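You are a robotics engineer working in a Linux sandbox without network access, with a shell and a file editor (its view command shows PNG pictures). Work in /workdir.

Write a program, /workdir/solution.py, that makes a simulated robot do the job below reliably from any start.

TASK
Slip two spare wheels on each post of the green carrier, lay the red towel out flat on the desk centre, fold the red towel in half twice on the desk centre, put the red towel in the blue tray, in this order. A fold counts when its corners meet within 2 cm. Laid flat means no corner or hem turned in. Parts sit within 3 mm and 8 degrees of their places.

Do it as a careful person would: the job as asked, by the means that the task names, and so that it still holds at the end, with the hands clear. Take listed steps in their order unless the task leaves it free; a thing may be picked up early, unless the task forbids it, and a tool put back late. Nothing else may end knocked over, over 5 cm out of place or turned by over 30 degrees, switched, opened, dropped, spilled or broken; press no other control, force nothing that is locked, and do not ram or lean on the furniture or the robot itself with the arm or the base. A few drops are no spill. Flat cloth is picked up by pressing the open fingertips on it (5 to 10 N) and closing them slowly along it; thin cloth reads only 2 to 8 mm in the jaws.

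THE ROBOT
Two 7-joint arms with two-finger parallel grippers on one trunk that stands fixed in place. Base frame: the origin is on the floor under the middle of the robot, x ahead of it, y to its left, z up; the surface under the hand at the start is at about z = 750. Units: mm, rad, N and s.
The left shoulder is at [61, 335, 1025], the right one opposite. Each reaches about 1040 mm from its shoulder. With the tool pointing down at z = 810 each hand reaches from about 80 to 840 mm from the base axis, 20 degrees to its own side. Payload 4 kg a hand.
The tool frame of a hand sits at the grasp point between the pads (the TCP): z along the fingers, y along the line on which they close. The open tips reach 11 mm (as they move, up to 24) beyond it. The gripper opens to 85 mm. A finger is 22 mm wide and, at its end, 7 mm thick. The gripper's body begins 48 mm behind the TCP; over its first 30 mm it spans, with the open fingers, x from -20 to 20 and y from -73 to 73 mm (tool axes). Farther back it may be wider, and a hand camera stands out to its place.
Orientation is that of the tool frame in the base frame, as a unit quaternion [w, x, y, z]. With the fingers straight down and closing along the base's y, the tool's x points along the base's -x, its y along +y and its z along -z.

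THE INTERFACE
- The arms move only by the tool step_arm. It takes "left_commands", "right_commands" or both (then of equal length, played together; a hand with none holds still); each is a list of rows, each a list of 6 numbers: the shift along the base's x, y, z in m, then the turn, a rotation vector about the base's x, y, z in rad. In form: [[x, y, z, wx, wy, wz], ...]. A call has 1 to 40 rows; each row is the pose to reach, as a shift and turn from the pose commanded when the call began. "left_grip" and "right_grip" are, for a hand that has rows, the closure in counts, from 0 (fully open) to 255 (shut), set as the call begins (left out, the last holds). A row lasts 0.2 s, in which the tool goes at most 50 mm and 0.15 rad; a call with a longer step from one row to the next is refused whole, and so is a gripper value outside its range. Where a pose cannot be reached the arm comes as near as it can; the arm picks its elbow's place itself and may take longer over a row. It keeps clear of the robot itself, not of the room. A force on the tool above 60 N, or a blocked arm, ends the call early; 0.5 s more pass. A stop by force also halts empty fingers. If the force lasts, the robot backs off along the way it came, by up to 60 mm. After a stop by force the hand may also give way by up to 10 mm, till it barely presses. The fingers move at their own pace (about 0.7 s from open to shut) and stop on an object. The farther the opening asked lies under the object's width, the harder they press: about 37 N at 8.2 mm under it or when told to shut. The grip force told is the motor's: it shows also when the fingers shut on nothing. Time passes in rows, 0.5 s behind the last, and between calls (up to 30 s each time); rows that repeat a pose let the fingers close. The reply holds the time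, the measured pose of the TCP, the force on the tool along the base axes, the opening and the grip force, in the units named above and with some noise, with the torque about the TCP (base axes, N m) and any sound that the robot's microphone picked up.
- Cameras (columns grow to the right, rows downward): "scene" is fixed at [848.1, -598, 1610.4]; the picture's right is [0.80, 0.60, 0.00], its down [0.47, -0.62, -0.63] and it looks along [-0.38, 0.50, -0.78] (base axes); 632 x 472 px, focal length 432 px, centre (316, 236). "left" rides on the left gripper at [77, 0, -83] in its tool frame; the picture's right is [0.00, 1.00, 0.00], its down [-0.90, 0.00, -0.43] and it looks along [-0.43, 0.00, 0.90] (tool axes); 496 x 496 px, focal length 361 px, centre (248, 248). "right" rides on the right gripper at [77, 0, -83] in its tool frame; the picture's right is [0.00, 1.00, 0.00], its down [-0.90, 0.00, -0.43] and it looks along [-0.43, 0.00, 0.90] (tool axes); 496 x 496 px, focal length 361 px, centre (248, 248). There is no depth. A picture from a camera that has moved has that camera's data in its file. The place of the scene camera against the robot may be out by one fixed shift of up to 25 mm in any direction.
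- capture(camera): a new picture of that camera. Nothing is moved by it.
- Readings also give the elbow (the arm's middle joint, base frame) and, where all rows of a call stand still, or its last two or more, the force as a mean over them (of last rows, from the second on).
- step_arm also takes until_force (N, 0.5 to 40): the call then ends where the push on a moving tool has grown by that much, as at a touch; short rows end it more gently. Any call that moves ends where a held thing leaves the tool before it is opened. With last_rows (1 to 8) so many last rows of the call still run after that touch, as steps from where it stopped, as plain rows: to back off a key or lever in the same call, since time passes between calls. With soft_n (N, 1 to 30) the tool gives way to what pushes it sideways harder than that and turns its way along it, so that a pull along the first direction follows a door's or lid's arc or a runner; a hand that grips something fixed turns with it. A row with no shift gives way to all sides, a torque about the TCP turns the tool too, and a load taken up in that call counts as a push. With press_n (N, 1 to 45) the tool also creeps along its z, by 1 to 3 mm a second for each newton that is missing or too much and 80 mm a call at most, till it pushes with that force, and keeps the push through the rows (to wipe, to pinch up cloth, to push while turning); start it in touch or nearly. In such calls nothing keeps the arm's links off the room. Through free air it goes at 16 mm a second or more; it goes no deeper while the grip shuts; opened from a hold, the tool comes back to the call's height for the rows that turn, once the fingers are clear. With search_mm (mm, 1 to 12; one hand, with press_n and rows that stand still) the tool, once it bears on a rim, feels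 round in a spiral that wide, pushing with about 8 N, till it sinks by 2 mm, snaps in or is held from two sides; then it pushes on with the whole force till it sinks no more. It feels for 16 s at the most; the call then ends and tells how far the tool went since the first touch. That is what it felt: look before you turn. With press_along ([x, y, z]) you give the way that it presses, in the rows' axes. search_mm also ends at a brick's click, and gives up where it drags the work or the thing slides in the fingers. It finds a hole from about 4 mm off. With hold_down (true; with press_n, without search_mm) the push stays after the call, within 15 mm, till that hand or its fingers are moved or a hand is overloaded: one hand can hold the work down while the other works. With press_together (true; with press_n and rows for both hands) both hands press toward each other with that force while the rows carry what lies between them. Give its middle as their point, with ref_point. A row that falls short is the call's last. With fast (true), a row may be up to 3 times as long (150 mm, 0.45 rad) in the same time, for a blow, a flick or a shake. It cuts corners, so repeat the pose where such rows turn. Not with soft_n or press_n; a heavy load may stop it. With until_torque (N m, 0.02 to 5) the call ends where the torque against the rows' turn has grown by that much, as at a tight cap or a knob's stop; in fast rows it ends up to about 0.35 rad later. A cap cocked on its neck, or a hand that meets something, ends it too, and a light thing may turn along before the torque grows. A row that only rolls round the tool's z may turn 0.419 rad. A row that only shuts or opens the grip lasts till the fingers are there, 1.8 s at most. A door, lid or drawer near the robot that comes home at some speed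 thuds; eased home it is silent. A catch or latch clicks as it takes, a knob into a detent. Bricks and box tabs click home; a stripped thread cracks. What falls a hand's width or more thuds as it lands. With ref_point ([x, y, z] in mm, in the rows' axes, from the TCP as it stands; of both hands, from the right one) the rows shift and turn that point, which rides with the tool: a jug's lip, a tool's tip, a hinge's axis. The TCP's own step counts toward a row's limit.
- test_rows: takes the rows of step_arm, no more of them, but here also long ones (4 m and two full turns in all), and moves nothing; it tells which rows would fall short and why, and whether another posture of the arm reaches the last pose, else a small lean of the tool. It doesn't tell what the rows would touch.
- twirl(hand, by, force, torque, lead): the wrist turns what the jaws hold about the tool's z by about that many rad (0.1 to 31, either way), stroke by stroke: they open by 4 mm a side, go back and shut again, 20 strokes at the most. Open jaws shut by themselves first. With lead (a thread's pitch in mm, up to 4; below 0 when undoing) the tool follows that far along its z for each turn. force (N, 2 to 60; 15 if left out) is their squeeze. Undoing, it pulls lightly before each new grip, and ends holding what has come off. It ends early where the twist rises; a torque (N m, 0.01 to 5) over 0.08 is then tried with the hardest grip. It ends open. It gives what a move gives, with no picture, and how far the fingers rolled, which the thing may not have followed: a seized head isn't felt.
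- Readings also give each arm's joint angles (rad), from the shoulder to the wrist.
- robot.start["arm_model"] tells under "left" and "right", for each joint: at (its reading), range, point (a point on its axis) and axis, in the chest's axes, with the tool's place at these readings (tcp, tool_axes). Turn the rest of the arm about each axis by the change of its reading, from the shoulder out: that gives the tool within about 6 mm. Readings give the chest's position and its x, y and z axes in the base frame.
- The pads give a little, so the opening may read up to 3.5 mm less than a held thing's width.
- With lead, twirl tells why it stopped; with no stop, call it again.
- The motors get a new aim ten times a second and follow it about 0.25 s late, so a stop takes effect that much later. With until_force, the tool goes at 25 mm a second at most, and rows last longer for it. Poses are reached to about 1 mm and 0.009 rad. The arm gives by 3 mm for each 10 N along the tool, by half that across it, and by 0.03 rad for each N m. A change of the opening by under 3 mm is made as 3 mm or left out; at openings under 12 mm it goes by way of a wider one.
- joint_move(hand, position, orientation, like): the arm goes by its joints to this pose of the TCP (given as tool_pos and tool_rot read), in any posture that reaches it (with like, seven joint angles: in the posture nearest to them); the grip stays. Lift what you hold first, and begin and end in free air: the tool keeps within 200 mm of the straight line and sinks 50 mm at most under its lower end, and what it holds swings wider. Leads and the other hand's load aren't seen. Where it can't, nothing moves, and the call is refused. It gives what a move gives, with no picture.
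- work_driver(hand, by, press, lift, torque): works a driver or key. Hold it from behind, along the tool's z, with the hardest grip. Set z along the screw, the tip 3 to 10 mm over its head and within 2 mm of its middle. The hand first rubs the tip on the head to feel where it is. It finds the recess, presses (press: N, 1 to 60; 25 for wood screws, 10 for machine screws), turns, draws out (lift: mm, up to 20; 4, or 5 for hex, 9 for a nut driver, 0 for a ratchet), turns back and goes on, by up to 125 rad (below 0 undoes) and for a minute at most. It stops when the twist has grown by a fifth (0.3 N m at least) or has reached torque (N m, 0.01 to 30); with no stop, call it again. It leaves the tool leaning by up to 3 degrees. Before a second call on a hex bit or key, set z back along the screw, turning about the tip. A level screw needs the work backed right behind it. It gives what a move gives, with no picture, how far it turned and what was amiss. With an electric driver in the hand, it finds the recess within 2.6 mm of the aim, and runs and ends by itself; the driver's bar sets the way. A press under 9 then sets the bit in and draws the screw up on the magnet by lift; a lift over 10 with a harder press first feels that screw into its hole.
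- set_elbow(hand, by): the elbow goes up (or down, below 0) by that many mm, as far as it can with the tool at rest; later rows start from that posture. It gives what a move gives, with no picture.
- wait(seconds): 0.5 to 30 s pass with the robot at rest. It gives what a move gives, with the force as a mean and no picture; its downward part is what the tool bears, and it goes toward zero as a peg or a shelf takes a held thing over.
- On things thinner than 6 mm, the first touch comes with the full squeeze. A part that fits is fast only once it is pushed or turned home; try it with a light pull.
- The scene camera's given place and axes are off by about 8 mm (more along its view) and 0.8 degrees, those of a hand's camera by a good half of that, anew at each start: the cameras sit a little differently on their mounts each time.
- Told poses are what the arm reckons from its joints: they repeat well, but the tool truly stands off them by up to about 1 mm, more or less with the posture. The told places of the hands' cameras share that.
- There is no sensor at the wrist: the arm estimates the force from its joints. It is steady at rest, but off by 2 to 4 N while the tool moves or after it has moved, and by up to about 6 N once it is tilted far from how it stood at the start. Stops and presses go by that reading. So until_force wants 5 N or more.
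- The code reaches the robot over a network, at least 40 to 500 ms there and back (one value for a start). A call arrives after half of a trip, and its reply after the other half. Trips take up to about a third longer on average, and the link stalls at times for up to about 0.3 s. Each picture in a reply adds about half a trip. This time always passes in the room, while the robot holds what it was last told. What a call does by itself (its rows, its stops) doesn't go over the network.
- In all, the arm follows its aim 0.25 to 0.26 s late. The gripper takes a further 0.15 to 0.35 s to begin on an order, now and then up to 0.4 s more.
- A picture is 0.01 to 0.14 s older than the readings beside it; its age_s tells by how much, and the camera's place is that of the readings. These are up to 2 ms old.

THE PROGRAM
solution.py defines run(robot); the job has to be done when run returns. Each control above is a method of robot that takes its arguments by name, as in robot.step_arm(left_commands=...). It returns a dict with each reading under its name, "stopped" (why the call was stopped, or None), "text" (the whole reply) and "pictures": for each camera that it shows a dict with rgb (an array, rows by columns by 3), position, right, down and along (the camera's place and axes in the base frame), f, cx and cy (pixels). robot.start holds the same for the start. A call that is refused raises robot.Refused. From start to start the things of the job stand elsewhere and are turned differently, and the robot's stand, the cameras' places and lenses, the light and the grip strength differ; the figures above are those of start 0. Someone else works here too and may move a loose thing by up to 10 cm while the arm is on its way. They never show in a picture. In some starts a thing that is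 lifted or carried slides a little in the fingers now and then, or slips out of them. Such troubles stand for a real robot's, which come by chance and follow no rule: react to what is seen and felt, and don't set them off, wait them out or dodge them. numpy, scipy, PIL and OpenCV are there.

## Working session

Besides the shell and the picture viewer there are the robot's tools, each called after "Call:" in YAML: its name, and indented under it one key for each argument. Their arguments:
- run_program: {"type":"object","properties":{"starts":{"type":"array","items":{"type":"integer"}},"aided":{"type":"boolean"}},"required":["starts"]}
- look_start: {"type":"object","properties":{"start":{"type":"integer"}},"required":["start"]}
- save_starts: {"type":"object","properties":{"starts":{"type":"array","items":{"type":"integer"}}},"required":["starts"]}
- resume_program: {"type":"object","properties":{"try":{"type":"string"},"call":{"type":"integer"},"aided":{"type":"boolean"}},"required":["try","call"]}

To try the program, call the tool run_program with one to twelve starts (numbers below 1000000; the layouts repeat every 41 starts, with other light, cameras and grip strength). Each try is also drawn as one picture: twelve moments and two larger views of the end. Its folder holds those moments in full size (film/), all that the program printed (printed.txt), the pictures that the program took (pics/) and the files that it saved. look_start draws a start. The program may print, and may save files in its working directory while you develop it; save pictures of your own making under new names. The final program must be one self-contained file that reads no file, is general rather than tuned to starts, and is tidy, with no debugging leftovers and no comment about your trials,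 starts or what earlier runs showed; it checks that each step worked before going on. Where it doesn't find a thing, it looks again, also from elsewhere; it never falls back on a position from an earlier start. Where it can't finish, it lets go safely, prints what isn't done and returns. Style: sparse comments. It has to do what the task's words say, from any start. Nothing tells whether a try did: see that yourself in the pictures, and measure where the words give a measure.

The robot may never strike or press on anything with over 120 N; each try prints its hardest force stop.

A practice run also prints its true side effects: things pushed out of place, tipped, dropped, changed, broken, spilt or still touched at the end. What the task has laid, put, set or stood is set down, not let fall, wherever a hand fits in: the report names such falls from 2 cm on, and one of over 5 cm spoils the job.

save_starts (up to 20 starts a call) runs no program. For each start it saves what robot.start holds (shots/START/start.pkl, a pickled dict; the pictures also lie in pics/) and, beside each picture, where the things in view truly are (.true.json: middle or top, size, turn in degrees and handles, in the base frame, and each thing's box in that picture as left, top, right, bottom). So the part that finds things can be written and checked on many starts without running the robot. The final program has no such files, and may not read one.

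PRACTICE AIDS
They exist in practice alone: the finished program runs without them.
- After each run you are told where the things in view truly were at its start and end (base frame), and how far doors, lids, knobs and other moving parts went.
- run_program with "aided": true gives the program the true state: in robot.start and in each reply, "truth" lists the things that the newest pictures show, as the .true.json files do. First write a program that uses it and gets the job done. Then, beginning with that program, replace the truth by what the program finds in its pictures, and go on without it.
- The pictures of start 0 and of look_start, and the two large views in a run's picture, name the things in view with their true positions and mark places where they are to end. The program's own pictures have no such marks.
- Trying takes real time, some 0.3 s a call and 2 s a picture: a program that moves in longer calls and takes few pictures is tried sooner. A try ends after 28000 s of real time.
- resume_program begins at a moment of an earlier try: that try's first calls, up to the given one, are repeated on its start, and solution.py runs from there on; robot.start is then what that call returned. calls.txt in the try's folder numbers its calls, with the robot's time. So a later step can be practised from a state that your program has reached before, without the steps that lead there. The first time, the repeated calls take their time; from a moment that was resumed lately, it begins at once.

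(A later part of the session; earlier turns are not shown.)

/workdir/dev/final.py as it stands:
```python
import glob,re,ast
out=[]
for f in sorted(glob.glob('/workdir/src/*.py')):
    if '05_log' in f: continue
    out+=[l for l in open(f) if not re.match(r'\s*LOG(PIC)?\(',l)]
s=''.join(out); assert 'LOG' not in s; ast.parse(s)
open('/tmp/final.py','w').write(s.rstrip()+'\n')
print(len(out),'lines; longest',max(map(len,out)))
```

```bash
cd /workdir; sed -n 620,1030p /tmp/final.py
```

```text
# ---------------------------------------------------------------- arms

FAR, NEAR = 695., 300.
OUTWARD = {'left': 1, 'right': -1}
HAND_BALLS = np.array([[0, 0, 12, 13], [0, 20, 12, 13], [0, -20, 12, 13], [0, 30, -15, 18], [0, -30, -15, 18], [0, 38, -45, 25], [0, -38, -45, 25],
                       [0, 0, -80, 44], [80, 0, -92, 28], [0, 0, -130, 44], [50, 22, -172, 25], [50, -22, -172, 25], [0, 0, -180, 46],
                       [0, 0, -235, 46], [0, 0, -300, 56]], float)


def pointing(side, tilt=0.):
    """Fingers down, the camera toward the heading side, the fingers tilted toward it."""
    return Rot.from_euler('ZYX', [side, -tilt, 180], degrees=True)


def bearing(hand, point):
    return heading(np.asarray(point)[:2] - SHOULDER[hand][:2])


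def wrist(place, turn):
    return place - 310 * turn.apply(UP)


def stretch(hand, place, turn):
    return norm(wrist(place, turn) - SHOULDER[hand])


def balls(place, turn):
    """The middles of the balls that stand for a hand."""
    return place[..., None, :] + HAND_BALLS[:, :3] @ np.swapaxes(turn.as_matrix(), -1, -2)


def gap(first, second):
    """The room between two hands, given as balls."""
    return (norm(first[..., None, :] - second[..., None, :, :]) - HAND_BALLS[:, 3:] - HAND_BALLS[:, 3]).min((-1, -2))


def reaching(hand, tips, turn):
    """The pose with the shut fingertips at a point, leaned as little as the arm's reach allows."""
    leans = np.array(sorted(range(-30, 73, 2), key=abs))
    turns = Rot.from_rotvec(np.radians(leans)[:, None] * at(toward(bearing(hand, tips) - 90), 0)) * turn
    places = tips - turns.apply(24 * UP)
    reach = stretch(hand, places, turns)
    best = np.maximum(np.maximum(reach - FAR + 12, NEAR + 12 - reach), 0).argmin()
    return places[best], turns[best]


def lean_and_side(hand, place, turn):
    """A turn as lean and camera heading, counted so that the camera never swings past the shoulder."""
    lean = swing(-UP, turn.apply(UP))
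    side, away = heading((lean.inv() * turn).apply([1, 0, 0])), bearing(hand, wrist(place, turn))
    return np.append(lean.as_rotvec(), np.radians(away + (side - away + 180) % 360 - 180))


def turn_of(lean_and_side):
    return Rot.from_rotvec(lean_and_side[:3]) * pointing(np.degrees(lean_and_side[3]))


def viewpoint(hand, target, distance, side, tilt=25., above=0.):
    """The pose within reach, with about this tilt, that shows the target so many degrees above the picture's middle."""
    poses, sight = [], Rot.from_euler('y', above, degrees=True).apply(LENS_ALONG)
    for t in range(-15, 81 - int(above), 2):
        turn = pointing(side, t)
        place = target - turn.apply(LENS_AT + distance * sight)
        place = place + turn.apply(sight) * max(0, DESK + 125 - place[2]) / turn.apply(sight)[2]
        reach = stretch(hand, place, turn)
        poses.append((abs(t - tilt) + 5 * max(reach - FAR, NEAR + 20 - reach, 0), place, turn))
    return min(poses, key=lambda p: p[0])[1:]


class Rig:
    """The robot, with moves to absolute poses and corrected cameras."""

    def __init__(self, robot):
        self.robot, self.state = robot, dict(robot.start)
        self.errors = {camera: np.zeros(6) for camera in (*HANDS, 'scene')}

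    def call(self, name, **arguments):
        reply = getattr(self.robot, name)(**arguments)
        self.state.update(reply)
        return reply

    def place(self, hand):
        return np.array(self.state[hand + '_tool_pos'], float)

    def turn(self, hand):
        return Rot.from_quat(np.roll(self.state[hand + '_tool_rot'], -1))

    def pose(self, hand):
        return self.place(hand), self.turn(hand)

    def opening(self, hand):
        return float(self.state[hand + '_width'])

    def rows(self, ways, pace, hold):
        rows, last = {hand: [] for hand in ways}, {hand: self.pose(hand) for hand in ways}
        for goals in zip(*ways.values()):
            legs, n = {}, 1
            for hand, (place, turn) in zip(ways, goals):
                a, b = lean_and_side(hand, *last[hand]), lean_and_side(hand, place, turn)
                if abs(b[3] - a[3]) > 5.7:
                    b[3] -= np.sign(b[3] - a[3]) * 2 * np.pi
                legs[hand] = np.append(last[hand][0], a), np.append(place, b)
                n = max(n, norm(place - last[hand][0]) / pace, (norm(b[:3] - a[:3]) + abs(b[3] - a[3])) / .135)
                last[hand] = place, turn
            for hand, (a, b) in legs.items():
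                for x in np.linspace(a, b, int(np.ceil(n)) + 1)[1:]:
                    rows[hand].append((x[:3], turn_of(x[3:])))
        return {hand: way + way[-1:] * hold for hand, way in rows.items()}

    def follow(self, ways, pace=40., hold=0, grip=None, **options):
        """Lead each hand through its list of poses. Returns why the move was stopped, or None."""
        rows, start = self.rows(ways, pace, hold), {hand: self.pose(hand) for hand in ways}
        while any(rows.values()):
            steps = {hand: np.array([[*(p - start[hand][0]) / 1000, *(r * start[hand][1].inv()).as_rotvec()]
                                     for p, r in way[:40]]) for hand, way in rows.items()}
            n = min(np.append(norm(s[:, 3:]) > 2.9, True).argmax() for s in steps.values())
            orders = {hand + '_commands': s[:n].tolist() for hand, s in steps.items()}
            for hand in ways:
                opening = grip.get(hand) if isinstance(grip, dict) else grip
                if opening is not None:
                    orders[hand + '_grip'] = int(np.interp(opening, [0, 45.6, 85.2], [228, 120, 0])) if opening else 255
            stopped = self.call('step_arm', **orders, **options).get('stopped')
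            if stopped:
                return stopped
            start, rows = {hand: way[n - 1] for hand, way in rows.items()}, {hand: way[n:] for hand, way in rows.items()}
        return None

    def move(self, goals, **options):
        return self.follow({hand: [pose] for hand, pose in goals.items()}, **options)

    def room(self, ways):
        """The least room between the hands while they follow these ways."""
        rows = self.rows({hand: ways.get(hand, [self.pose(hand)] * len(next(iter(ways.values())))) for hand in HANDS}, 25., 0)
        return min(gap(balls(*a), balls(*b)) for a, b in zip(*rows.values()))

    def travel(self, goals, **options):
        """Move both hands through free air, together or in the order that keeps them apart."""
        orders = [{hand: [goals[hand]] for hand in HANDS}]
        orders += [{first: [goals[first]] * 2, second: [self.pose(second), goals[second]]} for first, second in (HANDS, HANDS[::-1])]
        return self.follow(max(orders, key=lambda ways: round(min(self.room(ways), 40) / 4)), **options)

    def shift(self, shifts, **options):
        return self.move({hand: (self.place(hand) + by, self.turn(hand)) for hand, by in shifts.items()}, **options)

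    def stay(self, hands, **options):
        return self.shift({hand: 0 for hand in hands}, **options)

    def settle(self, goals, within=.8, **options):
        """Move, and correct till the hands are there."""
        for _ in range(4):
            stopped = self.move(goals, hold=1, **options)
            if stopped or all(norm(self.place(h) - p) < within and (self.turn(h) * r.inv()).magnitude() < .02 for h, (p, r) in goals.items()):
                return stopped
        return None

    def repose(self, hand, place, turn):
        """Go to a pose with the elbow up and the wrist in the middle of its range."""
        base = np.radians(bearing(hand, wrist(place, turn))) * (1 if hand == 'right' else -1)
        try:
            self.call('joint_move', hand=hand, position=place.tolist(), orientation=np.roll(turn.as_quat(), 1).tolist(),
                      like=[float(base), .6, 0., 1.4, 0., 1.2, 0.])
        except self.robot.Refused:
            self.move({hand: (place, turn)})

    def unwind(self):
        """Give the plain posture back to an arm whose joints have drifted toward their ends."""
        for hand in HANDS:
            if np.any(np.abs(self.state[hand + '_joint angles'])[:5:2] > [1.9, 1.3, 2.2]):
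                self.repose(hand, *self.pose(hand))

    def look(self, camera):
        """A picture, taken with the camera at rest."""
        for _ in range(5):
            before = self.pose(camera) if camera in HANDS else None
            picture = self.call('capture', camera=camera)['pictures'][camera]
            if before is None or (norm(self.place(camera) - before[0]) < .45 and (self.turn(camera) * before[1].inv()).magnitude() < .004):
                break
        view = View(picture, self.errors[camera])
        if camera in HANDS:
            view.hide_fingers(*self.pose(camera), self.opening(camera))
        return view

    def look_from(self, hand, pose, **options):
        self.move({hand: pose}, hold=2, **options)
        return self.look(hand)

    def calibrate(self, hand, middle):
        away, views = bearing(hand, middle), []
        for distance, side, tilt, aside in ((380, 0, 25, 0), (300, -65, 25, -40), (260, 0, 25, -90), (260, 0, 5, 0),
                                            (260, 0, 45, 0), (260, 0, 25, 90), (300, 65, 25, 40)):
            pose = viewpoint(hand, middle + at(aside * toward(away + 90), 0), distance, away + side, tilt)
            if stretch(hand, *pose) < FAR + 15:
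                views.append(self.look_from(hand, pose))
        error = mount_error(views, middle) if len(views) > 2 else None
        if error is not None:
            self.errors[hand] = error


def parking(hand):
    return np.array([430., 480. * OUTWARD[hand], 1080.]), pointing(20 * OUTWARD[hand], 10)


# ---------------------------------------------------------------- wheels onto the posts

WHEEL_OPENING = 64.
HAND_BOXES = np.array([[[-11, 30, -22], [11, 41, 19]], [[-20, 30, -48], [20, 68, -22]], [[-38, 0, -120], [100, 73, -48]]])


class Mounting:
    hand = 'right'

    def __init__(self, rig):
        self.rig, self.carrier, self.middle, self.source = rig, None, None, None

    def locate(self):
        """Find the carrier, and calibrate the camera on the things round it."""
        rig = self.rig
        pictures = rig.robot.start['pictures']
        views = (View(pictures[camera]) for camera in ('right', 'scene', 'left') if camera in pictures)
        sweep = (rig.look_from(self.hand, viewpoint(self.hand, at(SHOULDER[self.hand][:2] + 520 * toward(a), DESK), 480, a))
                 for a in (0, -35, -70, 25))
        for view in itertools.chain(views, sweep):
            self.carrier = spot_carrier(view)
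            if self.carrier:
                break
        else:
            raise GiveUp('the carrier was not found')
        near = [w.top for w in spot_wheels(view) if norm(w.top - self.carrier.top) < 280]
        self.middle = at(np.mean([self.carrier.top, *near], 0), DESK + 12)
        rig.repose(self.hand, *viewpoint(self.hand, self.middle, 380, bearing(self.hand, self.middle)))
        rig.calibrate(self.hand, self.middle)

    def overviews(self):
        away = bearing(self.hand, self.middle)
        for distance, aside in ((380, 0), (480, 0), (420, 160), (420, -160)):
            target = self.middle + at(aside * toward(away + 90) + (distance - 380) * -.5 * toward(away), 0)
            yield self.rig.look_from(self.hand, viewpoint(self.hand, target, distance, away))

    def loose_wheels(self, view):
        wheels = [w.refined([view]) for w in spot_wheels(view)]
        return [w for w in wheels if w and abs(w.top[2] - DESK - 30) < 22 and w.has_bore(view)
                and all(norm((w.top - self.carrier.on_post(post, 24))[:2]) > 20 for post in (0, 1))]

    def see_carrier(self):
        """Measure the carrier and count its wheels from above, wherever it stands now."""
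        known = self.carrier
        for distance, aside in ((250, 0), (250, 25), (400, 0), (250, 0), (260, -25), (480, 0), (250, 0), (230, 15)):
            target = known.top + aside * known.across
            view = self.rig.look_from(self.hand, viewpoint(self.hand, target, distance, bearing(self.hand, target), 8, 17))
            spotted = spot_carrier(view, known)
            guesses = [known, spotted] if spotted else [known]
            if spotted and norm(spotted.top - known.top) > 12:
                guesses.reverse()
            found = next((c for guess in guesses for c in [guess.counted(view).refined([view])] if c), None)
            if found and distance < 300 and norm(found.top - target) < 40:
                self.carrier = found
                return
            known = found or spotted or known
        raise GiveUp('the carrier could not be seen clearly')

    def lean(self):
        """How far the fingers must tilt for the hand to reach both posts."""
        def reach(tilt):
            return max(stretch(self.hand, top, swing(UP, self.carrier.axis) * pointing(bearing(self.hand, top), tilt))
                       for top in (self.carrier.on_post(post, 100) for post in (0, 1)))
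        return next((tilt for tilt in range(0, 30, 3) if reach(tilt) < FAR - 15), 30)

    def grasp(self, wheel, others):
        """The pose for taking a wheel that leaves most room beside the fingers, and that room."""
        carrier, lean, away = self.carrier, self.lean(), bearing(self.hand, wheel.top)
        things = [w.circle(TYRE) for w in others] + [carrier.on_post(p, h)[None] for p in (0, 1) for h in range(0, 61, 6)]
        things += [carrier.upper_wheel(p).circle(TYRE) - d * UP for p in np.flatnonzero(carrier.load) for d in (0, 12, 24)]
        things += [np.linspace(a, b, 20) for a, b in itertools.combinations(carrier.corners()[::2], 2)]
        things, options = np.concatenate(things), []
        for side in range(-90, 91, 10):
            turn = swing(UP, wheel.axis) * pointing(away + side, lean)
            place = wheel.top - wheel.axis * (10 - 8 * np.sin(np.radians(lean))) - turn.apply(12 * UP)
            local = turn.inv().apply(things - place)
            local[:, 1] = abs(local[:, 1])
            room = norm(np.maximum(np.maximum(HAND_BOXES[:, :1] - local, local - HAND_BOXES[:, 1:]), 0)).min()
            reach = stretch(self.hand, place, turn)
            options.append((min(room, 9) - abs(side) / 60 - max(reach - FAR, NEAR - reach, 0) / 5, place, turn))
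        return max(options, key=lambda o: o[0])

    def pick(self):
        """Take a loose wheel. Returns it in the tool's frame, or None."""
        rig, hand = self.rig, self.hand
        wheels = next((found for view in self.overviews() for found in [self.loose_wheels(view)] if found), None)
        if not wheels:
            raise GiveUp('no loose wheel was found')
        wheel = max(wheels, key=lambda w: self.grasp(w, [o for o in wheels if o is not w])[0] - norm(w.top - self.carrier.top) / 100)
        others = [Wheel(at(w.top, DESK + 31), w.axis) for w in wheels if w is not wheel]
        first = rig.look_from(hand, viewpoint(hand, wheel.top, 210, bearing(hand, wheel.top)), grip=WHEEL_OPENING)
        wheel = next((w for w in self.loose_wheels(first) if norm((w.top - wheel.top)[:2]) < 15), None)
        if not wheel:
            return None
        _, place, turn = self.grasp(wheel, others)
        rig.settle({hand: (place + 62 * wheel.axis, turn)})
        second = rig.look(hand)
        seen = wheel.refined([second])
        if not seen or norm(seen.top - wheel.top) > 7:
            return None
        wheel = seen.refined([first, second]) or seen
        _, place, turn = self.grasp(wheel, others)
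        rig.settle({hand: (place + 30 * wheel.axis, turn)}, pace=20)
        seen = wheel.refined([rig.look(hand)])
        if seen and norm(seen.top - wheel.top) < 4 and not rig.move({hand: (place, turn)}, pace=5, until_force=12):
            rig.stay([hand], grip=0)
            if 44 < rig.opening(hand) < 53:
                held = Wheel(rig.turn(hand).inv().apply(wheel.top - rig.place(hand)), rig.turn(hand).inv().apply(wheel.axis))
                self.source = rig.pose(hand)
                rig.shift({hand: 15 * wheel.axis}, pace=8)
                rig.shift({hand: 85 * UP}, pace=25)
                return held
            rig.stay([hand], grip=WHEEL_OPENING)
        rig.shift({hand: 70 * wheel.axis}, pace=20)
        return None

    def in_hand(self, held, view):
        """How the wheel sits in the fingers now, or None if it is gone."""
        place, turn = self.rig.pose(self.hand)
        if self.rig.opening(self.hand) < 20:
            return None
        guess = Wheel(place + turn.apply(held.top), turn.apply(held.axis))
        for wheel in [guess] + [w for w in spot_wheels(view, guess.top[2]) if norm(w.top - guess.top) < 35]:
            seen = wheel.refined([view])
            if seen:
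                return Wheel(turn.inv().apply(seen.top - place), turn.inv().apply(seen.axis))
        return None

    def over_post(self, held, height):
        """The pose that has the held wheel's upper face on the post's axis at this height."""
        top = self.carrier.on_post(np.argmin(self.carrier.load), height + LIP)
        turn = pointing(bearing(self.hand, top), self.lean())
        turn = swing(turn.apply(held.axis), self.carrier.axis) * turn
        return top - turn.apply(held.top), turn

    def line_up(self, held):
        """Bring the wheel just over the post. Returns how it is held, or None if it was lost."""
        rig, hand = self.rig, self.hand
        for _ in range(4):
            self.see_carrier()
            for gap in (25, 7, 7):
                if rig.opening(hand) < 20:
                    return None
                rig.settle({hand: self.over_post(held, POST_HIGH + WHEEL_HIGH + gap)}, within=.5, pace=25 if gap > 10 else 8)
                view, before = rig.look(hand), held
                held = self.in_hand(held, view)
                if not held:
                    return None
                if not self.carrier.stands(view):
                    break
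                if gap < 10 and norm(held.top - before.top) < 1 and between(held.axis, before.axis) < 2:
                    return held
            rig.shift({hand: 25 * UP})
        return held

    def slip_on(self, held):
        """Lower the wheel along the post and let go. Returns False if it did not find the post."""
        rig, hand, axis = self.rig, self.hand, self.carrier.axis
        seat, turn = self.over_post(held, WHEEL_HIGH * (min(self.carrier.load) + 1))
        start = rig.place(hand)
        rig.move({hand: (seat - 3 * axis, turn)}, pace=5, until_force=9)
        if (rig.place(hand) - seat) @ axis > 3:
            rig.stay([hand], press_n=10, search_mm=4, press_along=(-axis).tolist(), hold=3)
        if (start - rig.place(hand)) @ axis < 20 and rig.opening(hand) > 20:
            rig.shift({hand: 30 * axis}, pace=10)
            return False
        if (rig.place(hand) - seat) @ axis > 3:
            rig.move({hand: (rig.place(hand) - ((rig.place(hand) - seat) @ axis + 3) * axis, turn)}, pace=5, until_force=14, soft_n=5)
        rig.stay([hand], grip=WHEEL_OPENING)
        rig.shift({hand: 85 * axis}, pace=15)
        return True

    def put_back(self):
        """Set a wheel that is still in the hand down where it was taken."""
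        rig, hand = self.rig, self.hand
        if 20 < rig.opening(hand) < 56:
            place, turn = self.source
            rig.follow({hand: [(at(rig.place(hand), DESK + 170), rig.turn(hand)), (at(place, DESK + 170), turn), (place + 45 * UP, turn)]}, pace=25)
            rig.move({hand: (place - 3 * UP, turn)}, pace=5, until_force=8)
            rig.stay([hand], grip=WHEEL_OPENING)
            rig.shift({hand: 85 * UP}, pace=15)
        rig.stay([hand], grip=WHEEL_OPENING)

    def mount(self, held):
        for _ in range(4):
            held = self.line_up(held)
            if not held or self.slip_on(held):
                return

    def run(self):
        self.locate()
        for _ in range(14):
            self.see_carrier()
            if self.carrier.load == (2, 2):
                return
            held = self.pick()
            if held:
                try:
                    self.mount(held)
                finally:
                    self.put_back()
        raise GiveUp('not all four wheels are on the posts')


# ---------------------------------------------------------------- handling the towel

PINCH_OPENING = 36.
LEAST_REACH, LEAST_SPAN = 330., 185.
PATIENCE = 4000.
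```

```bash
cd /workdir; sed -n 1030,1290p /tmp/final.py
```

```text
PATIENCE = 4000.
PRESS = {'press_n': 7, 'press_along': [0, 0, -1]}
SMOOTH = {**PRESS, 'press_n': 5}
Grip = namedtuple('Grip', 'point turn side cost')


def touching(point, turn, opening, height=0.):
    """The tool's place when its lowest fingertip is this high over a point of the desk."""
    x, y, z = np.moveaxis(turn.as_matrix(), -1, 0)
    return at(point, DESK + height + 11 * abs(x[..., 2]) + (opening / 2 + 7) * abs(y[..., 2])) - z * tip_length(opening)


def leaning(direction, degrees):
    """The turn that makes fingers which point down lean toward a direction."""
    return Rot.from_rotvec(-np.radians(degrees) * at(left_of(direction), 0))


def nearest_hand(point):
    return min(HANDS, key=lambda hand: norm(point - SHOULDER[hand][:2]))


def wrapped(degrees):
    return (degrees + 180) % 360 - 180


def least_tilt(hand, side, points, least=0):
    """The least tilt toward a side with which a hand reaches these points of the desk."""
    return next((t for t in range(least, 56, 2) if stretch(hand, at(points, DESK + 25), pointing(side, t)).max() < FAR - 15), 56)


def in_order(corners, along):
    """Four corners as [[near left, near right], [far left, far right]], seen along a direction."""
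    pairs = corners[np.argsort(corners @ along)].reshape(2, 2, 2)
    return np.array([pair[np.argsort(-pair @ left_of(along))] for pair in pairs])


class Desk:
    """The desk's free lane: u runs from the front edge away from the robot, v to the left of the lane's middle."""

    def __init__(self, edge, away, carrier, heap):
        self.origin, self.away, self.leftward, self.heading = edge, away, left_of(away), heading(away)
        self.carrier, self.heap, self.tray = carrier, heap, None

    def put_tray(self, middle, along):
        self.tray = middle, along * np.sign(along @ self.away)
        right, left = self.uv(self.carrier.corners())[:, 1].max(), self.uv(self.tray_rim())[:, 1].min()
        centre = np.median([right + 240, left - 215, self.uv(self.heap)[1] - 10])
        self.origin = self.spot(0, np.clip(centre, right + 190, left - 180) if left - right > 370 else (left + right) / 2)[:2]

    def spot(self, u, v=0., z=DESK):
        return at(self.origin + u * self.away + v * self.leftward, z)

    def uv(self, points):
        return (np.asarray(points)[..., :2] - self.origin) @ np.array([self.away, self.leftward]).T

    def limit(self, hand, v):
        """How far up the lane a leaning hand reaches."""
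        shoulder = self.uv(SHOULDER[hand])
        return shoulder[0] + np.sqrt(max(935 ** 2 - (v - shoulder[1]) ** 2, 0))

    def tray_rim(self):
        middle, along = self.tray
        corners = middle + np.array([[1, 1], [-1, 1], [-1, -1], [1, -1], [1, 1]]) * (TRAY / 2 + 2) @ [along, left_of(along)]
        return at(np.concatenate([np.linspace(a, b, 32) for a, b in zip(corners, corners[1:])]), DESK + 30)

    def obstacles(self):
        stacks = [Wheel(self.carrier.on_post(post, h), UP).circle(TYRE)[::4] for post in (0, 1) for h in (10, 35, 60)]
        return np.concatenate([self.tray_rim(), self.tray_rim() - 18 * UP, self.carrier.corners(), *stacks])


class Laundry:
    def __init__(self, rig, carrier):
        self.rig, self.carrier = rig, carrier
        self.desk = self.middle = self.view = self.bearer = self.crosswise = self.covered = None
        self.missed, self.tried = [], []

    def overhead(self, target, distance, side=None, hand='right'):
        pose = viewpoint(hand, at(target, DESK), distance, bearing(hand, target) if side is None else side, 25, 8 * (distance > 300))
        self.rig.travel({**{other: parking(other) for other in HANDS}, hand: pose}, grip=85, hold=2)
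        self.rig.unwind()
        self.view = self.rig.look(hand)
        return self.view

    def survey(self):
        """Find the towel and the desk's front edge."""
        away, views = unit(self.carrier.top[:2]), []
        self.middle, whole = self.carrier.top[:2] + 300 * left_of(away) - 80 * away, False
        for back, aside in ((90, 0), (0, 60), (150, -60), (50, 200), (0, -160), (200, 100), (-120, 0)):
            away = unit(self.middle)
            views.append(self.overhead(self.middle - back * away + aside * left_of(away), 540, heading(away)))
            towel = Towel(views[-1], self.middle)
            if towel.found and not whole:
                self.middle, whole = towel.middle, towel.whole
            edge = whole and front_edge(views, np.array([self.middle, self.carrier.top[:2]]))
            if edge:
                self.desk = Desk(*edge, self.carrier, self.middle)
                return
        raise GiveUp("the desk's edge was not found" if whole else 'the towel was not found')

    def find_tray(self):
        desk = self.desk
        guess = desk.tray[0] if desk.tray else desk.spot(140, desk.uv(desk.heap)[1] + 320)[:2]
        for ahead, aside in ((0, 0), (0, 110), (0, -110), (120, 0), (-100, 0), (0, 240)):
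            tray = spot_tray(self.overhead(guess + ahead * desk.away + aside * desk.leftward, 540))
            if tray:
                desk.put_tray(*tray)
                return
        raise GiveUp('the tray was not found')

    def see(self, shape):
        """The towel, seen whole from above."""
        for distance, back, aside in ((500, 0, 0), (540, 0, 0), (580, 40, 0), (580, 0, 150), (580, 0, -150), (580, 150, 0)):
            target = self.middle - back * self.desk.away + aside * self.desk.leftward
            view = self.overhead(target, distance, self.desk.heading, self.bearer if norm(target - self.desk.tray[0]) < 130 else 'right')
            towel = Towel(view, self.middle, DESK + shape.height)
            if towel.found:
                self.middle = towel.middle
                if towel.whole:
                    return towel
        raise GiveUp('the towel could not be seen whole')

    def pinch(self, grips, opening=PINCH_OPENING, least=2.3, thick=0., inward=np.zeros(2)):
        """Press the open fingertips on the cloth and close them. At a thick edge the hand rolls, so that both tips bear."""
        def rolled(hand, width):
            return leaning(inward, np.degrees(np.arcsin(thick / (max(width, 13) + 7)))) * grips[hand][1]

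        def poses(height):
            return {hand: (touching(grips[hand][0], rolled(hand, opening), opening, height), rolled(hand, opening)) for hand in grips}

        rig = self.rig
        rig.travel({**{hand: parking(hand) for hand in HANDS}, **poses(110)}, grip=opening)
        rig.move(poses(30), pace=25, hold=1)
        if any(norm(rig.place(hand) - place) > 14 for hand, (place, _) in poses(30).items()):
            self.missed += [grips[hand][0] for hand in grips]
            self.let_go(grips)
            return False
        rig.move(poses(6), pace=5, hold=1, until_force=10)
        rig.stay(grips, hold=5, **PRESS)
        for width in (*np.arange(opening - 10, 15, -10), 0):
            rig.move({hand: (rig.place(hand), rolled(hand, width)) for hand in grips}, hold=2, grip=width, **PRESS)
        rig.shift({hand: 26 * UP for hand in grips}, pace=13)
        held = self.holding(grips, least)
        if len(held) < len(grips):
            self.missed += [grips[hand][0] for hand in grips if hand not in held]
            rig.shift({hand: -18 * UP for hand in grips}, pace=10)
            self.let_go(grips)
        return len(held) == len(grips)

    def holding(self, hands, least=1.2):
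        return [hand for hand in hands if least < self.rig.opening(hand) < 30]

    def tips(self, hand):
        return self.rig.place(hand) + self.rig.turn(hand).apply(24 * UP)

    def carry(self, ways, pace):
        """Lead the fingertips through lists of (point, turn). Returns whether all hands still hold the cloth."""
        poses = {hand: [reaching(hand, *step) for step in way] for hand, way in ways.items()}
        for _ in range(3):
            if not self.rig.follow(poses, pace=pace):
                break
            hand = next(iter(poses))
            done = np.argmin([norm(self.rig.place(hand) - place) for place, _ in poses[hand]])
            poses = {hand: way[done:] for hand, way in poses.items()}
        return len(self.holding(ways)) == len(ways)

    def let_go(self, hands, opening=40, away=np.zeros(2)):
        self.rig.stay(hands, grip=opening)
        self.carry({hand: [(self.tips(hand) + at(away, z), self.rig.turn(hand)) for z in (45, 100)] for hand in hands}, 25)

    def corner_grips(self, hand, tip, first):
        """The best ways to take a tip; first tells whether the hem follows it counter-clockwise."""
        desk, sign = self.desk, OUTWARD[hand]
        swings, tilts, deeper = (a.ravel() for a in np.meshgrid(np.arange(-90, 136, 15), np.arange(-20, 61, 10), (0, 12, 30)))
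        sides = heading(tip.inward) + 15 * np.round((bearing(hand, tip.point) + sign * swings - heading(tip.inward)) / 15)
        turns = Rot.from_euler('ZYX', np.stack([sides, -tilts, 180 + 0 * tilts], 1), degrees=True)
        facing, misses = toward(sides) @ tip.inward, sum(norm(tip.point - p) < 45 for p in self.missed)
        points = tip.point + tip.inward * (16 + 13 * abs(facing) + deeper + 6 * misses)[:, None]
        points += toward(sides) * (np.clip(tilts / 15, -1, 1) * np.where(tilts * facing > 0, 9, 4))[:, None]
        places = touching(points, turns, PINCH_OPENING)
        reach = stretch(hand, places, turns)
        room = (norm(balls(places, turns)[:, :, None] - desk.obstacles()) - HAND_BALLS[:, 3:]).min((1, 2))
        final = sign * wrapped(sides - heading(tip.inward) + (45 if first else -45) - sign * 90)
        eased = np.clip(final, *((75, 100) if first == (hand == 'left') else (-10, 100)))
        outer = desk.uv(points)[:, 0] - 20 * abs(toward(sides + 90) @ desk.away)
        cost = (abs(tilts) / 80 + deeper / 40 + abs(final - eased) / 70 + 2.5 * np.maximum(abs(facing) - .75, 0) + 9 * (room < 4)
                + np.maximum(12 - room, 0) / 16 + np.maximum(np.maximum(reach - FAR + 8, NEAR - reach), 0) / 8 + np.maximum(-outer, 0) / 10)
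        return [Grip(points[i], turns[i], desk.heading + sign * eased[i], cost[i]) for i in np.argsort(cost)[:40]]

    def repeats(self, grips):
        """How often the towel has lately been taken at about these places."""
        return sum(len(points) == len(grips) and all(norm(points - grip.point).min() < 60 for grip in grips.values())
                   for points in self.tried[-12:])

    def choose(self, towel):
        """Grips for both hands at the ends of a short hem, or else for one hand at a corner."""
        tips, options = sorted(towel.tips(), key=lambda tip: -tip.score)[:7], []
        worth = {tip.index: tip.score - .15 * sum(norm(tip.point - p) < 45 for p in self.missed) ** 2 for tip in tips}
        ways = {(hand, tip.index, first): self.corner_grips(hand, tip, first) for hand in HANDS for tip in tips for first in (True, False)}
        for (a, b), (first, second) in itertools.product(itertools.permutations(tips, 2), (HANDS, HANDS[::-1])):
            hem, grips = towel.hem_score(a, b), {first: ways[first, a.index, True], second: ways[second, b.index, False]}
            if hem > .05 and norm(a.point - b.point) > 110:
                left, right = (np.array([balls(touching(g.point, g.turn, PINCH_OPENING), g.turn) for g in grips[hand]]) for hand in HANDS)
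                cost = np.add.outer(*([g.cost for g in grips[hand]] for hand in HANDS)) + np.maximum(20 - gap(left[:, None], right), 0) / 6
                i, j = np.unravel_index(cost.argmin(), cost.shape)
                best = {'left': grips['left'][i], 'right': grips['right'][j]}
                crossed = max(between(best['left'].point - best['right'].point, toward(90)) - 90, 0)
                options.append((worth[a.index] + worth[b.index] + hem - .5 * cost.min() - crossed / 20, best))
        for tip, hand in itertools.product(tips, HANDS):
            grip = min(ways[hand, tip.index, True][0], ways[hand, tip.index, False][0], key=lambda g: g.cost)
            options.append((worth[tip.index] + .3 - grip.cost - 9 * (self.desk.limit(hand, 0) < LEAST_REACH), {hand: grip}))
        options = [(score - .35 * self.repeats(grips) ** 2, grips) for score, grips in options if score > -2]
        if not options:
            raise GiveUp('no corner of the towel can be taken')
        grips = max(options, key=lambda o: o[0])[1]
        self.tried.append(np.array([grip.point for grip in grips.values()]))
        return grips

    def upright(self, hand, side):
        return leaning(self.desk.leftward, -7 * OUTWARD[hand]) * pointing(side)

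    def hang(self, grips):
        """Lift the towel clear of the desk and pull the held hem taut. Returns the hands' distance."""
        rig, desk = self.rig, self.desk
        start = {hand: self.tips(hand)[:2] for hand in grips}
        middle, line = np.mean(list(start.values()), 0), start['left'] - start['right'] if len(grips) > 1 else np.zeros(2)
        span, ways = np.clip(norm(line), LEAST_SPAN, 200) * (len(grips) > 1), {hand: [] for hand in grips}
        for part, z in ((.1, 880), (.4, 990), (.7, 1080), (1, 1150)):
            half = toward(heading(line) + part * wrapped(desk.heading + 90 - heading(line))) * (norm(line) + part * (span - norm(line))) / 2
            for hand, grip in grips.items():
                a, b = (lean_and_side(hand, rig.place(hand), turn) for turn in (rig.turn(hand), self.upright(hand, grip.side)))
                point = middle + part * (desk.spot(70)[:2] - middle) + OUTWARD[hand] * half
                ways[hand].append((at(point, z), turn_of(a + part * (b - a))))
        if not self.carry(ways, 30) or len(grips) < 2:
            return span
        rig.stay(grips, hold=1)
        rig.shift({hand: at(desk.leftward * OUTWARD[hand] * (300 - span) / 2, 0) for hand in HANDS}, pace=2.5, until_force=5)
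        return norm(self.tips('left') - self.tips('right')) - 5

    def parted(self):
        """Draw the hands as far apart as they need for turning. Returns False if the cloth between them is too short."""
        rig, line = self.rig, at(self.tips('left') - self.tips('right'), 0)
        if norm(line) > LEAST_SPAN - 5:
            return True
        self.carry({hand: [(at(self.tips(hand), DESK + 100), rig.turn(hand))] for hand in HANDS}, 25)
        rig.shift({hand: OUTWARD[hand] * unit(line) * (LEAST_SPAN - norm(line)) / 2 for hand in HANDS}, pace=5, until_force=9)
        return norm(self.tips('left') - self.tips('right')) > LEAST_SPAN - 12

    def hand_over(self, grips, keeper, other):
        """Leave the towel to one hand."""
        self.let_go([other], away=60 * unit(self.tips(other) - self.tips(keeper)))
        self.rig.move({other: parking(other)})
        return {keeper: grips[keeper]}

    def shake_out(self, grips):
        """Hang the towel and lay it down again. A hand that has a fold instead of a corner lets go first."""
        rig = self.rig
        if len(grips) == 2 and not self.parted():
            grips = self.hand_over(grips, *sorted(HANDS, key=lambda hand: (self.desk.limit(hand, 0) < LEAST_REACH, rig.opening(hand))))
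        span, (thin, thick) = self.hang(grips), sorted(HANDS, key=rig.opening)
        if len(self.holding(grips)) == 2 and len(self.tried) > 2 and span < 205 and rig.opening(thin) < 5.2 < 6.5 < rig.opening(thick):
            grips, span = self.hand_over(grips, thin, thick), 0
```

```bash
cd /workdir; sed -n 1290,1530p /tmp/final.py
```

```text
            grips, span = self.hand_over(grips, thin, thick), 0
        if len(grips) == 1:
            grips = {hand: grip._replace(side=self.desk.heading + OUTWARD[hand] * (0, 45, 90)[len(self.tried) % 3]) for hand, grip in grips.items()}
            self.tried.append(self.desk.spot(385)[None, :2])
        self.lay(grips, span)

    def lay(self, grips, span):
        """Draw the hanging towel onto the desk; over the front edge if both hands hold it."""
        def draw(hands, pace, steps, limit=400.):
            self.carry({hand: [(desk.spot(min(u, limit, 391 - 19 * abs(toward(grips[hand].side) @ desk.leftward)), OUTWARD[hand] * span / 2, z),
                                self.upright(hand, grips[hand].side)) for u, z in steps] for hand in hands}, pace)

        desk, steps = self.desk, ((30, 1130), (130, 990), (280, 830), (300, 776))
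        limits = {hand: desk.limit(hand, OUTWARD[hand] * span / 2) for hand in grips}
        short = [hand for hand in grips if limits[hand] < LEAST_REACH]
        if len(self.holding(grips)) == 2:
            draw(grips, 45, ((-35, 1150), (-35, 900)))
            steps = ((20, 788), (90, 770), (330, 762)) if short else ((40, 800), (240, 776))
        draw(grips, 25, steps, min(limits.values()))
        if self.holding(short):
            self.slide_up(*sorted(HANDS, key=lambda hand: hand not in short))
        else:
            draw([hand for hand in grips if hand not in short], 25, [(400, 761)])
            self.let_go(grips)
        self.middle, self.missed = desk.spot(205)[:2], []

    def slide_up(self, holder, hand):
        """While the hand that reaches no farther keeps its corner, press on the hem's middle; then slide the towel up the lane."""
        rig, desk, turn = self.rig, self.desk, pointing(self.desk.heading)
        u = desk.uv(self.tips(holder))[0]
        self.let_go([hand])
        view = rig.look_from(hand, (touching(desk.spot(u - 20, -20), turn, 76, 110), turn), grip=76)
        towel = Towel(view, desk.spot(u))
        hem = [a for a, b in desk.uv(towel.outline) if abs(b) < 10] if towel.found else []
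        point = desk.spot(max(max(hem, default=u) - 25, 20))
        rig.move({hand: (touching(point, turn, 76, 25), turn)}, pace=25, hold=1)
        rig.move({hand: (touching(point, turn, 76, 4), turn)}, pace=5, until_force=10)
        rig.stay([hand], hold=4, hold_down=True, **PRESS)
        self.let_go([holder])
        rig.move({holder: parking(holder)})
        rig.shift({hand: desk.spot(384) - point}, pace=14, hold=1, **PRESS)
        self.let_go([hand], 76)

    def well_placed(self, towel):
        near, far = self.desk.uv(in_order(towel.corners(), self.desk.away))
        room = norm(towel.outline[:, None] - self.desk.obstacles()[:, :2]).min()
        return (near[:, 0].min() > (0 if self.crosswise else 7) and far[:, 0].max() < 448 and abs(near + far)[:, 1].max() < 440 and room > 6
                and abs(heading((far - near).mean(0))) < 12 and norm(far - near).min() > 350)

    def spread(self):
        """Hang and lay the towel till it lies flat along the lane."""
        self.tried = []
        while self.rig.state['clock'] < PATIENCE:
            towel = self.see(FLAT)
            if towel.has(FLAT) and self.well_placed(towel):
                return towel
            grips = self.choose(towel)
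            if self.pinch(grips):
                self.shake_out(grips)
        raise GiveUp('the towel does not lie flat')

    def corner_seen(self, view, guess, outward, level=DESK + 3):
        """The towel's outermost point near a guess."""
        towel = Towel(view, guess, level)
        close = towel.outline[norm(towel.outline - guess) < 45] if towel.found else []
        return close[(close @ outward).argmax()] if len(close) else guess

    def match_cameras(self, corner, outward, turn):
        """Correct the left camera on a corner that the right one has measured."""
        rig = self.rig
        rig.travel({'left': reaching('left', at(corner, DESK + 90), turn), 'right': parking('right')}, hold=2)
        view = rig.look('left')
        miss, ray = at(corner - self.corner_seen(view, corner, outward), 0), unit(at(corner, DESK) - view.place)
        if norm(miss) < 18:
            rig.errors['left'][:3] += (miss - ray * (miss @ ray)) @ view.axes

    def plan_folds(self):
        """Choose the hand that will carry the towel, and fold crosswise first where a hand falls short of the lane's end."""
        self.find_tray()
        self.bearer = nearest_hand(self.desk.tray[0])
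        self.crosswise = min(self.desk.limit(hand, OUTWARD[hand] * HEM / 2) for hand in HANDS) < LEAST_REACH

    def frame(self, towel):
        """The corners near and far along the first fold's way, that way, and the second fold's way."""
        first, second = (self.desk.away, OUTWARD[self.bearer] * self.desk.leftward)[::-1 if self.crosswise else 1]
        near, far = in_order(towel.corners(), first)
        along = unit((far - near).mean(0))
        return near, far, along, left_of(along) * np.sign(left_of(along) @ second)

    def first_fold(self, towel):
        """Take two corners, draw the towel within reach, and lay them on the other two."""
        near, far, along, aside = self.frame(towel)
        outward, scale = np.outer([1, -1], left_of(along)), norm(far - near).mean() / SIDE
        hands = min(itertools.permutations(HANDS), key=lambda order: norm(near - [SHOULDER[hand][:2] for hand in order]).max())
        turns, points = [pointing(heading(way)) for way in outward], near + 14 * along - 16 * outward
        pull = np.clip(norm(far.mean(0)) - 700, 20, self.desk.uv(far)[:, 0].min() - 230)
        if self.crosswise:
            turns, pull = [pointing(heading(aside), least_tilt(hand, heading(aside), [near[k], far[k]])) for k, hand in enumerate(hands)], 50
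        k = hands.index('left')
        self.match_cameras(self.corner_seen(self.view, near[k], outward[k] - along), outward[k] - along, turns[k])
        if not self.pinch(dict(zip(hands, zip(points, turns))), least=2.3 if self.crosswise else 3.3):
            return False
        slack, shift, short = (2, 11, 26) if self.crosswise else (10, 10.5, 30.5)
        start, far, span = points - pull * along, far - (pull + 18) * along, norm(points[0] - points[1]) - slack
        for stage in ((0, 36), (.225, 126), (.5, 150), (.7, 116)), ((.9, 55), (1, 0)):
            # The upper layer lies a little aside, since the second fold gives it the shorter way.
            end = far.mean(0) + shift * aside + np.outer([.5, -.5], unit(far[0] - far[1])) * span
            end -= np.outer(short - 5.5 * outward @ aside, along)
            self.carry({hand: [(at(start[k] + part * (end[k] - start[k]), DESK + max(scale * z, 26)), leaning(-outward[k], 5) * turns[k])
                               for part, z in stage] for k, hand in enumerate(hands)}, 28)
            if stage[-1][0] < 1:
                far = np.array([self.corner_seen(self.rig.look(hand), far[k], along + outward[k]) for k, hand in enumerate(hands)])
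                along = -left_of(unit(far[0] - far[1]))
        self.let_go(HANDS, 26)
        self.middle = far.mean(0) - scale * SIDE / 4 * along
        return True

    def second_fold(self, towel):
        """Take one end, with one hand behind the other if there is room, and lay it on the other end."""
        near, far, along, aside = self.frame(towel)
        (source, target), backward, side = np.argsort(far @ aside), unit(near - far), heading(along)
        length = norm(far[0] - far[1])
        tilts = {hand: least_tilt(hand, side, np.array([far[source] - 96 * aside, far[target] - 30 * aside]) - 13 * along, 16) for hand in HANDS}
        outer, inner = sorted(HANDS, key=lambda hand: (tilts[hand], norm(self.middle - SHOULDER[hand][:2])))
        backs = {outer: 50} if self.crosswise else {outer: 13, inner: 158}
        turns = {outer: pointing(side, min(tilts[outer], 44)), inner: pointing(side, min(tilts[outer], 44) + 17)}
        starts = {hand: far[source] + back * backward[source] + 20 * aside for hand, back in backs.items()}
        if not self.pinch({hand: (starts[hand], turns[hand]) for hand in backs}, 56, 5.5, 6, aside):
            return False
        corner = far[target] - 8 * aside
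        for stage in ((.1, 10), (.3, 44), (.5, 60), (.7, 50)), ((.85, 28), (.95, 10)), ((1, 0),), ((1, 0),):
            ends = {hand: corner + (back - 8) * backward[target] - 46.5 * aside for hand, back in backs.items()}
            self.carry({hand: [(at(starts[hand] + part * (ends[hand] - starts[hand]), DESK + 36 + z * (length - 100) / 180),
                                leaning(aside, 16 * (1 - part)) * turns[hand]) for part, z in stage] for hand in backs}, 20)
            corner = self.corner_seen(self.rig.look(outer), corner, along + aside, DESK + 11)
        self.let_go(backs, 34)
        self.covered = corner - (3 if self.crosswise else 8) * aside
        self.middle = corner - length / 4 * aside - norm(far - near).mean() / 2 * along
        return True

    def stow(self, towel):
        """Take all layers beside the four corners, draw the towel into the tray with the rest trailing, and smooth the pinch out."""
        near, far, along, aside = self.frame(towel)
        self.find_tray()
        rig, hand, (tray, lengthwise) = self.rig, self.bearer, self.desk.tray
        ahead, outward = (aside, along) if self.crosswise else (along, aside)
        point = far[(far @ aside).argmax()] - 27 * ahead - 58 * outward + 6 * self.crosswise * (outward - ahead)
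        if not self.pinch({hand: (point, pointing(heading(ahead), least_tilt(hand, heading(ahead), point[None])))}, 76, 14.5):
            return False
        spin, offset = heading(lengthwise) - heading(ahead), point - np.mean([near, far], (0, 1))
        offset, outward = (norm(way) * toward(heading(way) + spin) for way in (offset, outward))
        goal = tray + offset - 10 * lengthwise
        turn = pointing(heading(lengthwise), least_tilt(hand, heading(lengthwise), np.array([goal - 26 * outward, goal])))
        for origin, pace, steps in ((point, 25, ((15, 60), (58, 116), (97, 250))), (goal, 25, ((160, 250),)),
                                    (goal, 15, ((160, 194), (136, 151), (78, 107), (39, 62), (8, 56), (0, 52)))):
            if not self.carry({hand: [(at(origin - back * unit(offset), DESK + z), turn) for back, z in steps]}, pace):
                self.let_go([hand], 76)
                self.middle = self.tips(hand)[:2]
                return False
        # Coming down from the side lays the hanging corners outward.
        rig.shift({hand: at(-26 * outward, -36)}, pace=6, until_force=8)
        rig.stay([hand], hold=4, **SMOOTH)
        for width in range(28, 77, 12):
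            rig.shift({hand: at(3 * outward + lengthwise, 0)}, hold=2, grip=width, **SMOOTH)
        self.let_go([hand], 76)
        self.middle = tray
        return True

    def corner_gap(self, towel, shape):
        """How far apart the corners lie that a fold has brought together, measured from close above."""
        near, far, along, aside = self.frame(towel)
        ends = [(far[k], sign * aside) for k, sign in zip(np.argsort(-far @ aside), (1, -1))][:2 if shape in (HALVED, STRIP) else 1]
        gaps = []
        for corner, outward in ends:
            view = self.overhead(corner - 10 * along - 5 * outward, 270, heading(along), nearest_hand(corner))
            corners = layer_corners(view, corner, *((outward, along) if self.crosswise else (along, outward)), DESK + shape.height + 4)
            if corners is None:
                return np.inf
            gaps.append(norm(corners[:, None] - corners).max())
            if shape is QUARTERED:
                gaps.append(norm(corners - self.covered).max())
        return max(gaps)

    def lies(self, shape, slack):
        """The towel, if it has this shape and its corners meet."""
        towel = self.see(shape)
        return towel if towel.has(shape) and self.corner_gap(towel, shape) <= slack else None

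    def in_tray(self, towel):
        """Whether the towel lies within the tray's rim."""
        self.find_tray()
        middle, along = self.desk.tray
        return np.all(abs((towel.outline - middle) @ np.array([along, left_of(along)]).T) < TRAY / 2)

    def attempt(self, slack):
        """Spread, fold and stow the towel. Returns the first step that did not come out well, or None."""
        self.plan_folds()
        for name, step, shape in (('first fold', self.first_fold, STRIP if self.crosswise else HALVED),
                                  ('second fold', self.second_fold, QUARTERED), ('stowing', self.stow, STOWED)):
            towel = self.spread() if step == self.first_fold else towel
            done = step(towel)
            towel = done and self.lies(shape, 20 if step == self.first_fold else slack)
            if not towel:
                return name
        return None if self.in_tray(towel) else name

    def run(self):
        self.survey()
        for slack in (15, 16, 16, 17, 17, 17, 18, 18, 18, 19):
            failed = self.attempt(slack)
            if not failed:
                return
        raise GiveUp(f'the {failed} did not come out neatly')


# ---------------------------------------------------------------- the job

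def withdraw(rig):
    """Set down any cloth that is still held, open the hands and take them clear."""
    holding = [hand for hand in HANDS if 1.2 < rig.opening(hand) < 30]
    if holding:
        rig.move({hand: (at(rig.place(hand), DESK + 45), rig.turn(hand)) for hand in holding}, pace=5, until_force=8)
        rig.stay(holding, grip=40)
    rig.move({hand: (at(rig.place(hand), max(rig.place(hand)[2], DESK + 200)), rig.turn(hand)) for hand in HANDS}, pace=25)
    rig.travel({hand: parking(hand) for hand in HANDS}, grip=85)


def run(robot):
    rig, left = Rig(robot), ['wheels on the posts', 'towel laid flat, folded twice and put in the tray']
    try:
        rig.repose('left', *parking('left'))
        mounting = Mounting(rig)
        mounting.run()
        left.pop(0)
        Laundry(rig, mounting.carrier).run()
        left.pop(0)
    except (GiveUp, robot.Refused) as reason:
        print(f"Not done: {'; '.join(left)} ({reason})")
    withdraw(rig)
```

```bash
cd /workdir; cp -r src /tmp/src_066pre; cp /tmp/final.py /tmp/final_pre.py; grep -nE '.{131,}' src/*.py | grep -v 'LOG'
```

```text
src/10_view.py:84:        flat.append(np.clip(128 + 200 * (cv2.GaussianBlur(grey, (0, 0), 1.2) - cv2.GaussianBlur(grey, (0, 0), 7)), 0, 255).astype(np.uint8))
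src/20_parts.py:127:                good = view.inside(found) & (sample(green[0], found - 3 * outward) > .08) & (sample(green[0], found + 3 * outward) < .03)
src/20_parts.py:143:        return middle, view.size_of(POST, ball), toward(heading(middle - view.project(self.on_post(post, 0))) + np.linspace(-105, 105, 21))
src/20_parts.py:162:        return max(leans, key=lambda c: sum(c.tip_contrast(v, g, p) for v, g in zip(views, greens) for p in (0, 1) if not c.load[p]))
src/20_parts.py:171:                    terms.append(partial(Carrier.wheel_misses, view=view, post=post, pixels=self.upper_wheel(post).rim_pixels(view, span)))
src/20_parts.py:173:                    terms.append(partial(Carrier.tip_misses, view=view, post=post, pixels=self.tip_pixels(view, green, post, span)))
src/30_cloth.py:163:        return np.array([self.corner_near(quad[k], unit(quad[(k + 1) % 4] - quad[k]), unit(quad[k - 1] - quad[k])) for k in range(4)])
src/40_rig.py:5:HAND_BALLS = np.array([[0, 0, 12, 13], [0, 20, 12, 13], [0, -20, 12, 13], [0, 30, -15, 18], [0, -30, -15, 18], [0, 38, -45, 25], [0, -38, -45, 25],
src/40_rig.py:6:                       [0, 0, -80, 44], [80, 0, -92, 28], [0, 0, -130, 44], [50, 22, -172, 25], [50, -22, -172, 25], [0, 0, -180, 46],
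src/40_rig.py:141:        orders += [{first: [goals[first]] * 2, second: [self.pose(second), goals[second]]} for first, second in (HANDS, HANDS[::-1])]
src/40_rig.py:154:            if stopped or all(norm(self.place(h) - p) < within and (self.turn(h) * r.inv()).magnitude() < .02 for h, (p, r) in goals.items()):
src/40_rig.py:180:            if before is None or (norm(self.place(camera) - before[0]) < .45 and (self.turn(camera) * before[1].inv()).magnitude() < .004):
src/50_wheels.py:90:        wheel = max(wheels, key=lambda w: self.grasp(w, [o for o in wheels if o is not w])[0] - norm(w.top - self.carrier.top) / 100)
src/50_wheels.py:175:            rig.move({hand: (rig.place(hand) - ((rig.place(hand) - seat) @ axis + 3) * axis, turn)}, pace=5, until_force=14, soft_n=5)
src/50_wheels.py:185:            rig.follow({hand: [(at(rig.place(hand), DESK + 170), rig.turn(hand)), (at(place, DESK + 170), turn), (place + 45 * UP, turn)]}, pace=25)
src/60_towel.py:82:        pose = viewpoint(hand, at(target, DESK), distance, bearing(hand, target) if side is None else side, 25, 8 * (distance > 300))
src/60_towel.py:120:            view = self.overhead(target, distance, self.desk.heading, self.bearer if norm(target - self.desk.tray[0]) < 130 else 'right')
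src/60_towel.py:134:            return {hand: (touching(grips[hand][0], rolled(hand, opening), opening, height), rolled(hand, opening)) for hand in grips}
src/60_towel.py:196:                + np.maximum(12 - room, 0) / 16 + np.maximum(np.maximum(reach - FAR + 8, NEAR - reach), 0) / 8 + np.maximum(-outer, 0) / 10)
src/60_towel.py:208:        ways = {(hand, tip.index, first): self.corner_grips(hand, tip, first) for hand in HANDS for tip in tips for first in (True, False)}
src/60_towel.py:212:                left, right = (np.array([balls(touching(g.point, g.turn, PINCH_OPENING), g.turn) for g in grips[hand]]) for hand in HANDS)
src/60_towel.py:213:                cost = np.add.outer(*([g.cost for g in grips[hand]] for hand in HANDS)) + np.maximum(20 - gap(left[:, None], right), 0) / 6
src/60_towel.py:239:            half = toward(heading(line) + part * wrapped(desk.heading + 90 - heading(line))) * (norm(line) + part * (span - norm(line))) / 2
src/60_towel.py:271:            grips = self.hand_over(grips, *sorted(HANDS, key=lambda hand: (self.desk.limit(hand, 0) < LEAST_REACH, rig.opening(hand))))
src/60_towel.py:273:        if len(self.holding(grips)) == 2 and len(self.tried) > 2 and span < 205 and rig.opening(thin) < 5.2 < 6.5 < rig.opening(thick):
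src/60_towel.py:277:            grips = {hand: grip._replace(side=self.desk.heading + OUTWARD[hand] * (0, 45, 90)[len(self.tried) % 3]) for hand, grip in grips.items()}
src/60_towel.py:284:            self.carry({hand: [(desk.spot(min(u, limit, 391 - 19 * abs(toward(grips[hand].side) @ desk.leftward)), OUTWARD[hand] * span / 2, z),
src/60_towel.py:303:        """While the hand that reaches no farther keeps its corner, press on the hem's middle; then slide the towel up the lane."""
src/60_towel.py:324:        return (near[:, 0].min() > (0 if self.crosswise else 7) and far[:, 0].max() < 448 and abs(near + far)[:, 1].max() < 440 and room > 6
src/60_towel.py:379:            turns, pull = [pointing(heading(aside), least_tilt(hand, heading(aside), [near[k], far[k]])) for k, hand in enumerate(hands)], 50
src/60_towel.py:390:            self.carry({hand: [(at(start[k] + part * (end[k] - start[k]), DESK + max(scale * z, 26)), leaning(-outward[k], 5) * turns[k])
src/60_towel.py:394:                far = np.array([self.corner_seen(self.rig.look(hand), far[k], along + outward[k]) for k, hand in enumerate(hands)])
src/60_towel.py:406:        tilts = {hand: least_tilt(hand, side, np.array([far[source] - 96 * aside, far[target] - 30 * aside]) - 13 * along, 16) for hand in HANDS}
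src/60_towel.py:427:        """Take all layers beside the four corners, draw the towel into the tray with the rest trailing, and smooth the pinch out."""
src/60_towel.py:458:        ends = [(far[k], sign * aside) for k, sign in zip(np.argsort(-far @ aside), (1, -1))][:2 if shape in (HALVED, STRIP) else 1]
src/60_towel.py:462:            corners = layer_corners(view, corner, *((outward, along) if self.crosswise else (along, outward)), DESK + shape.height + 4)
```

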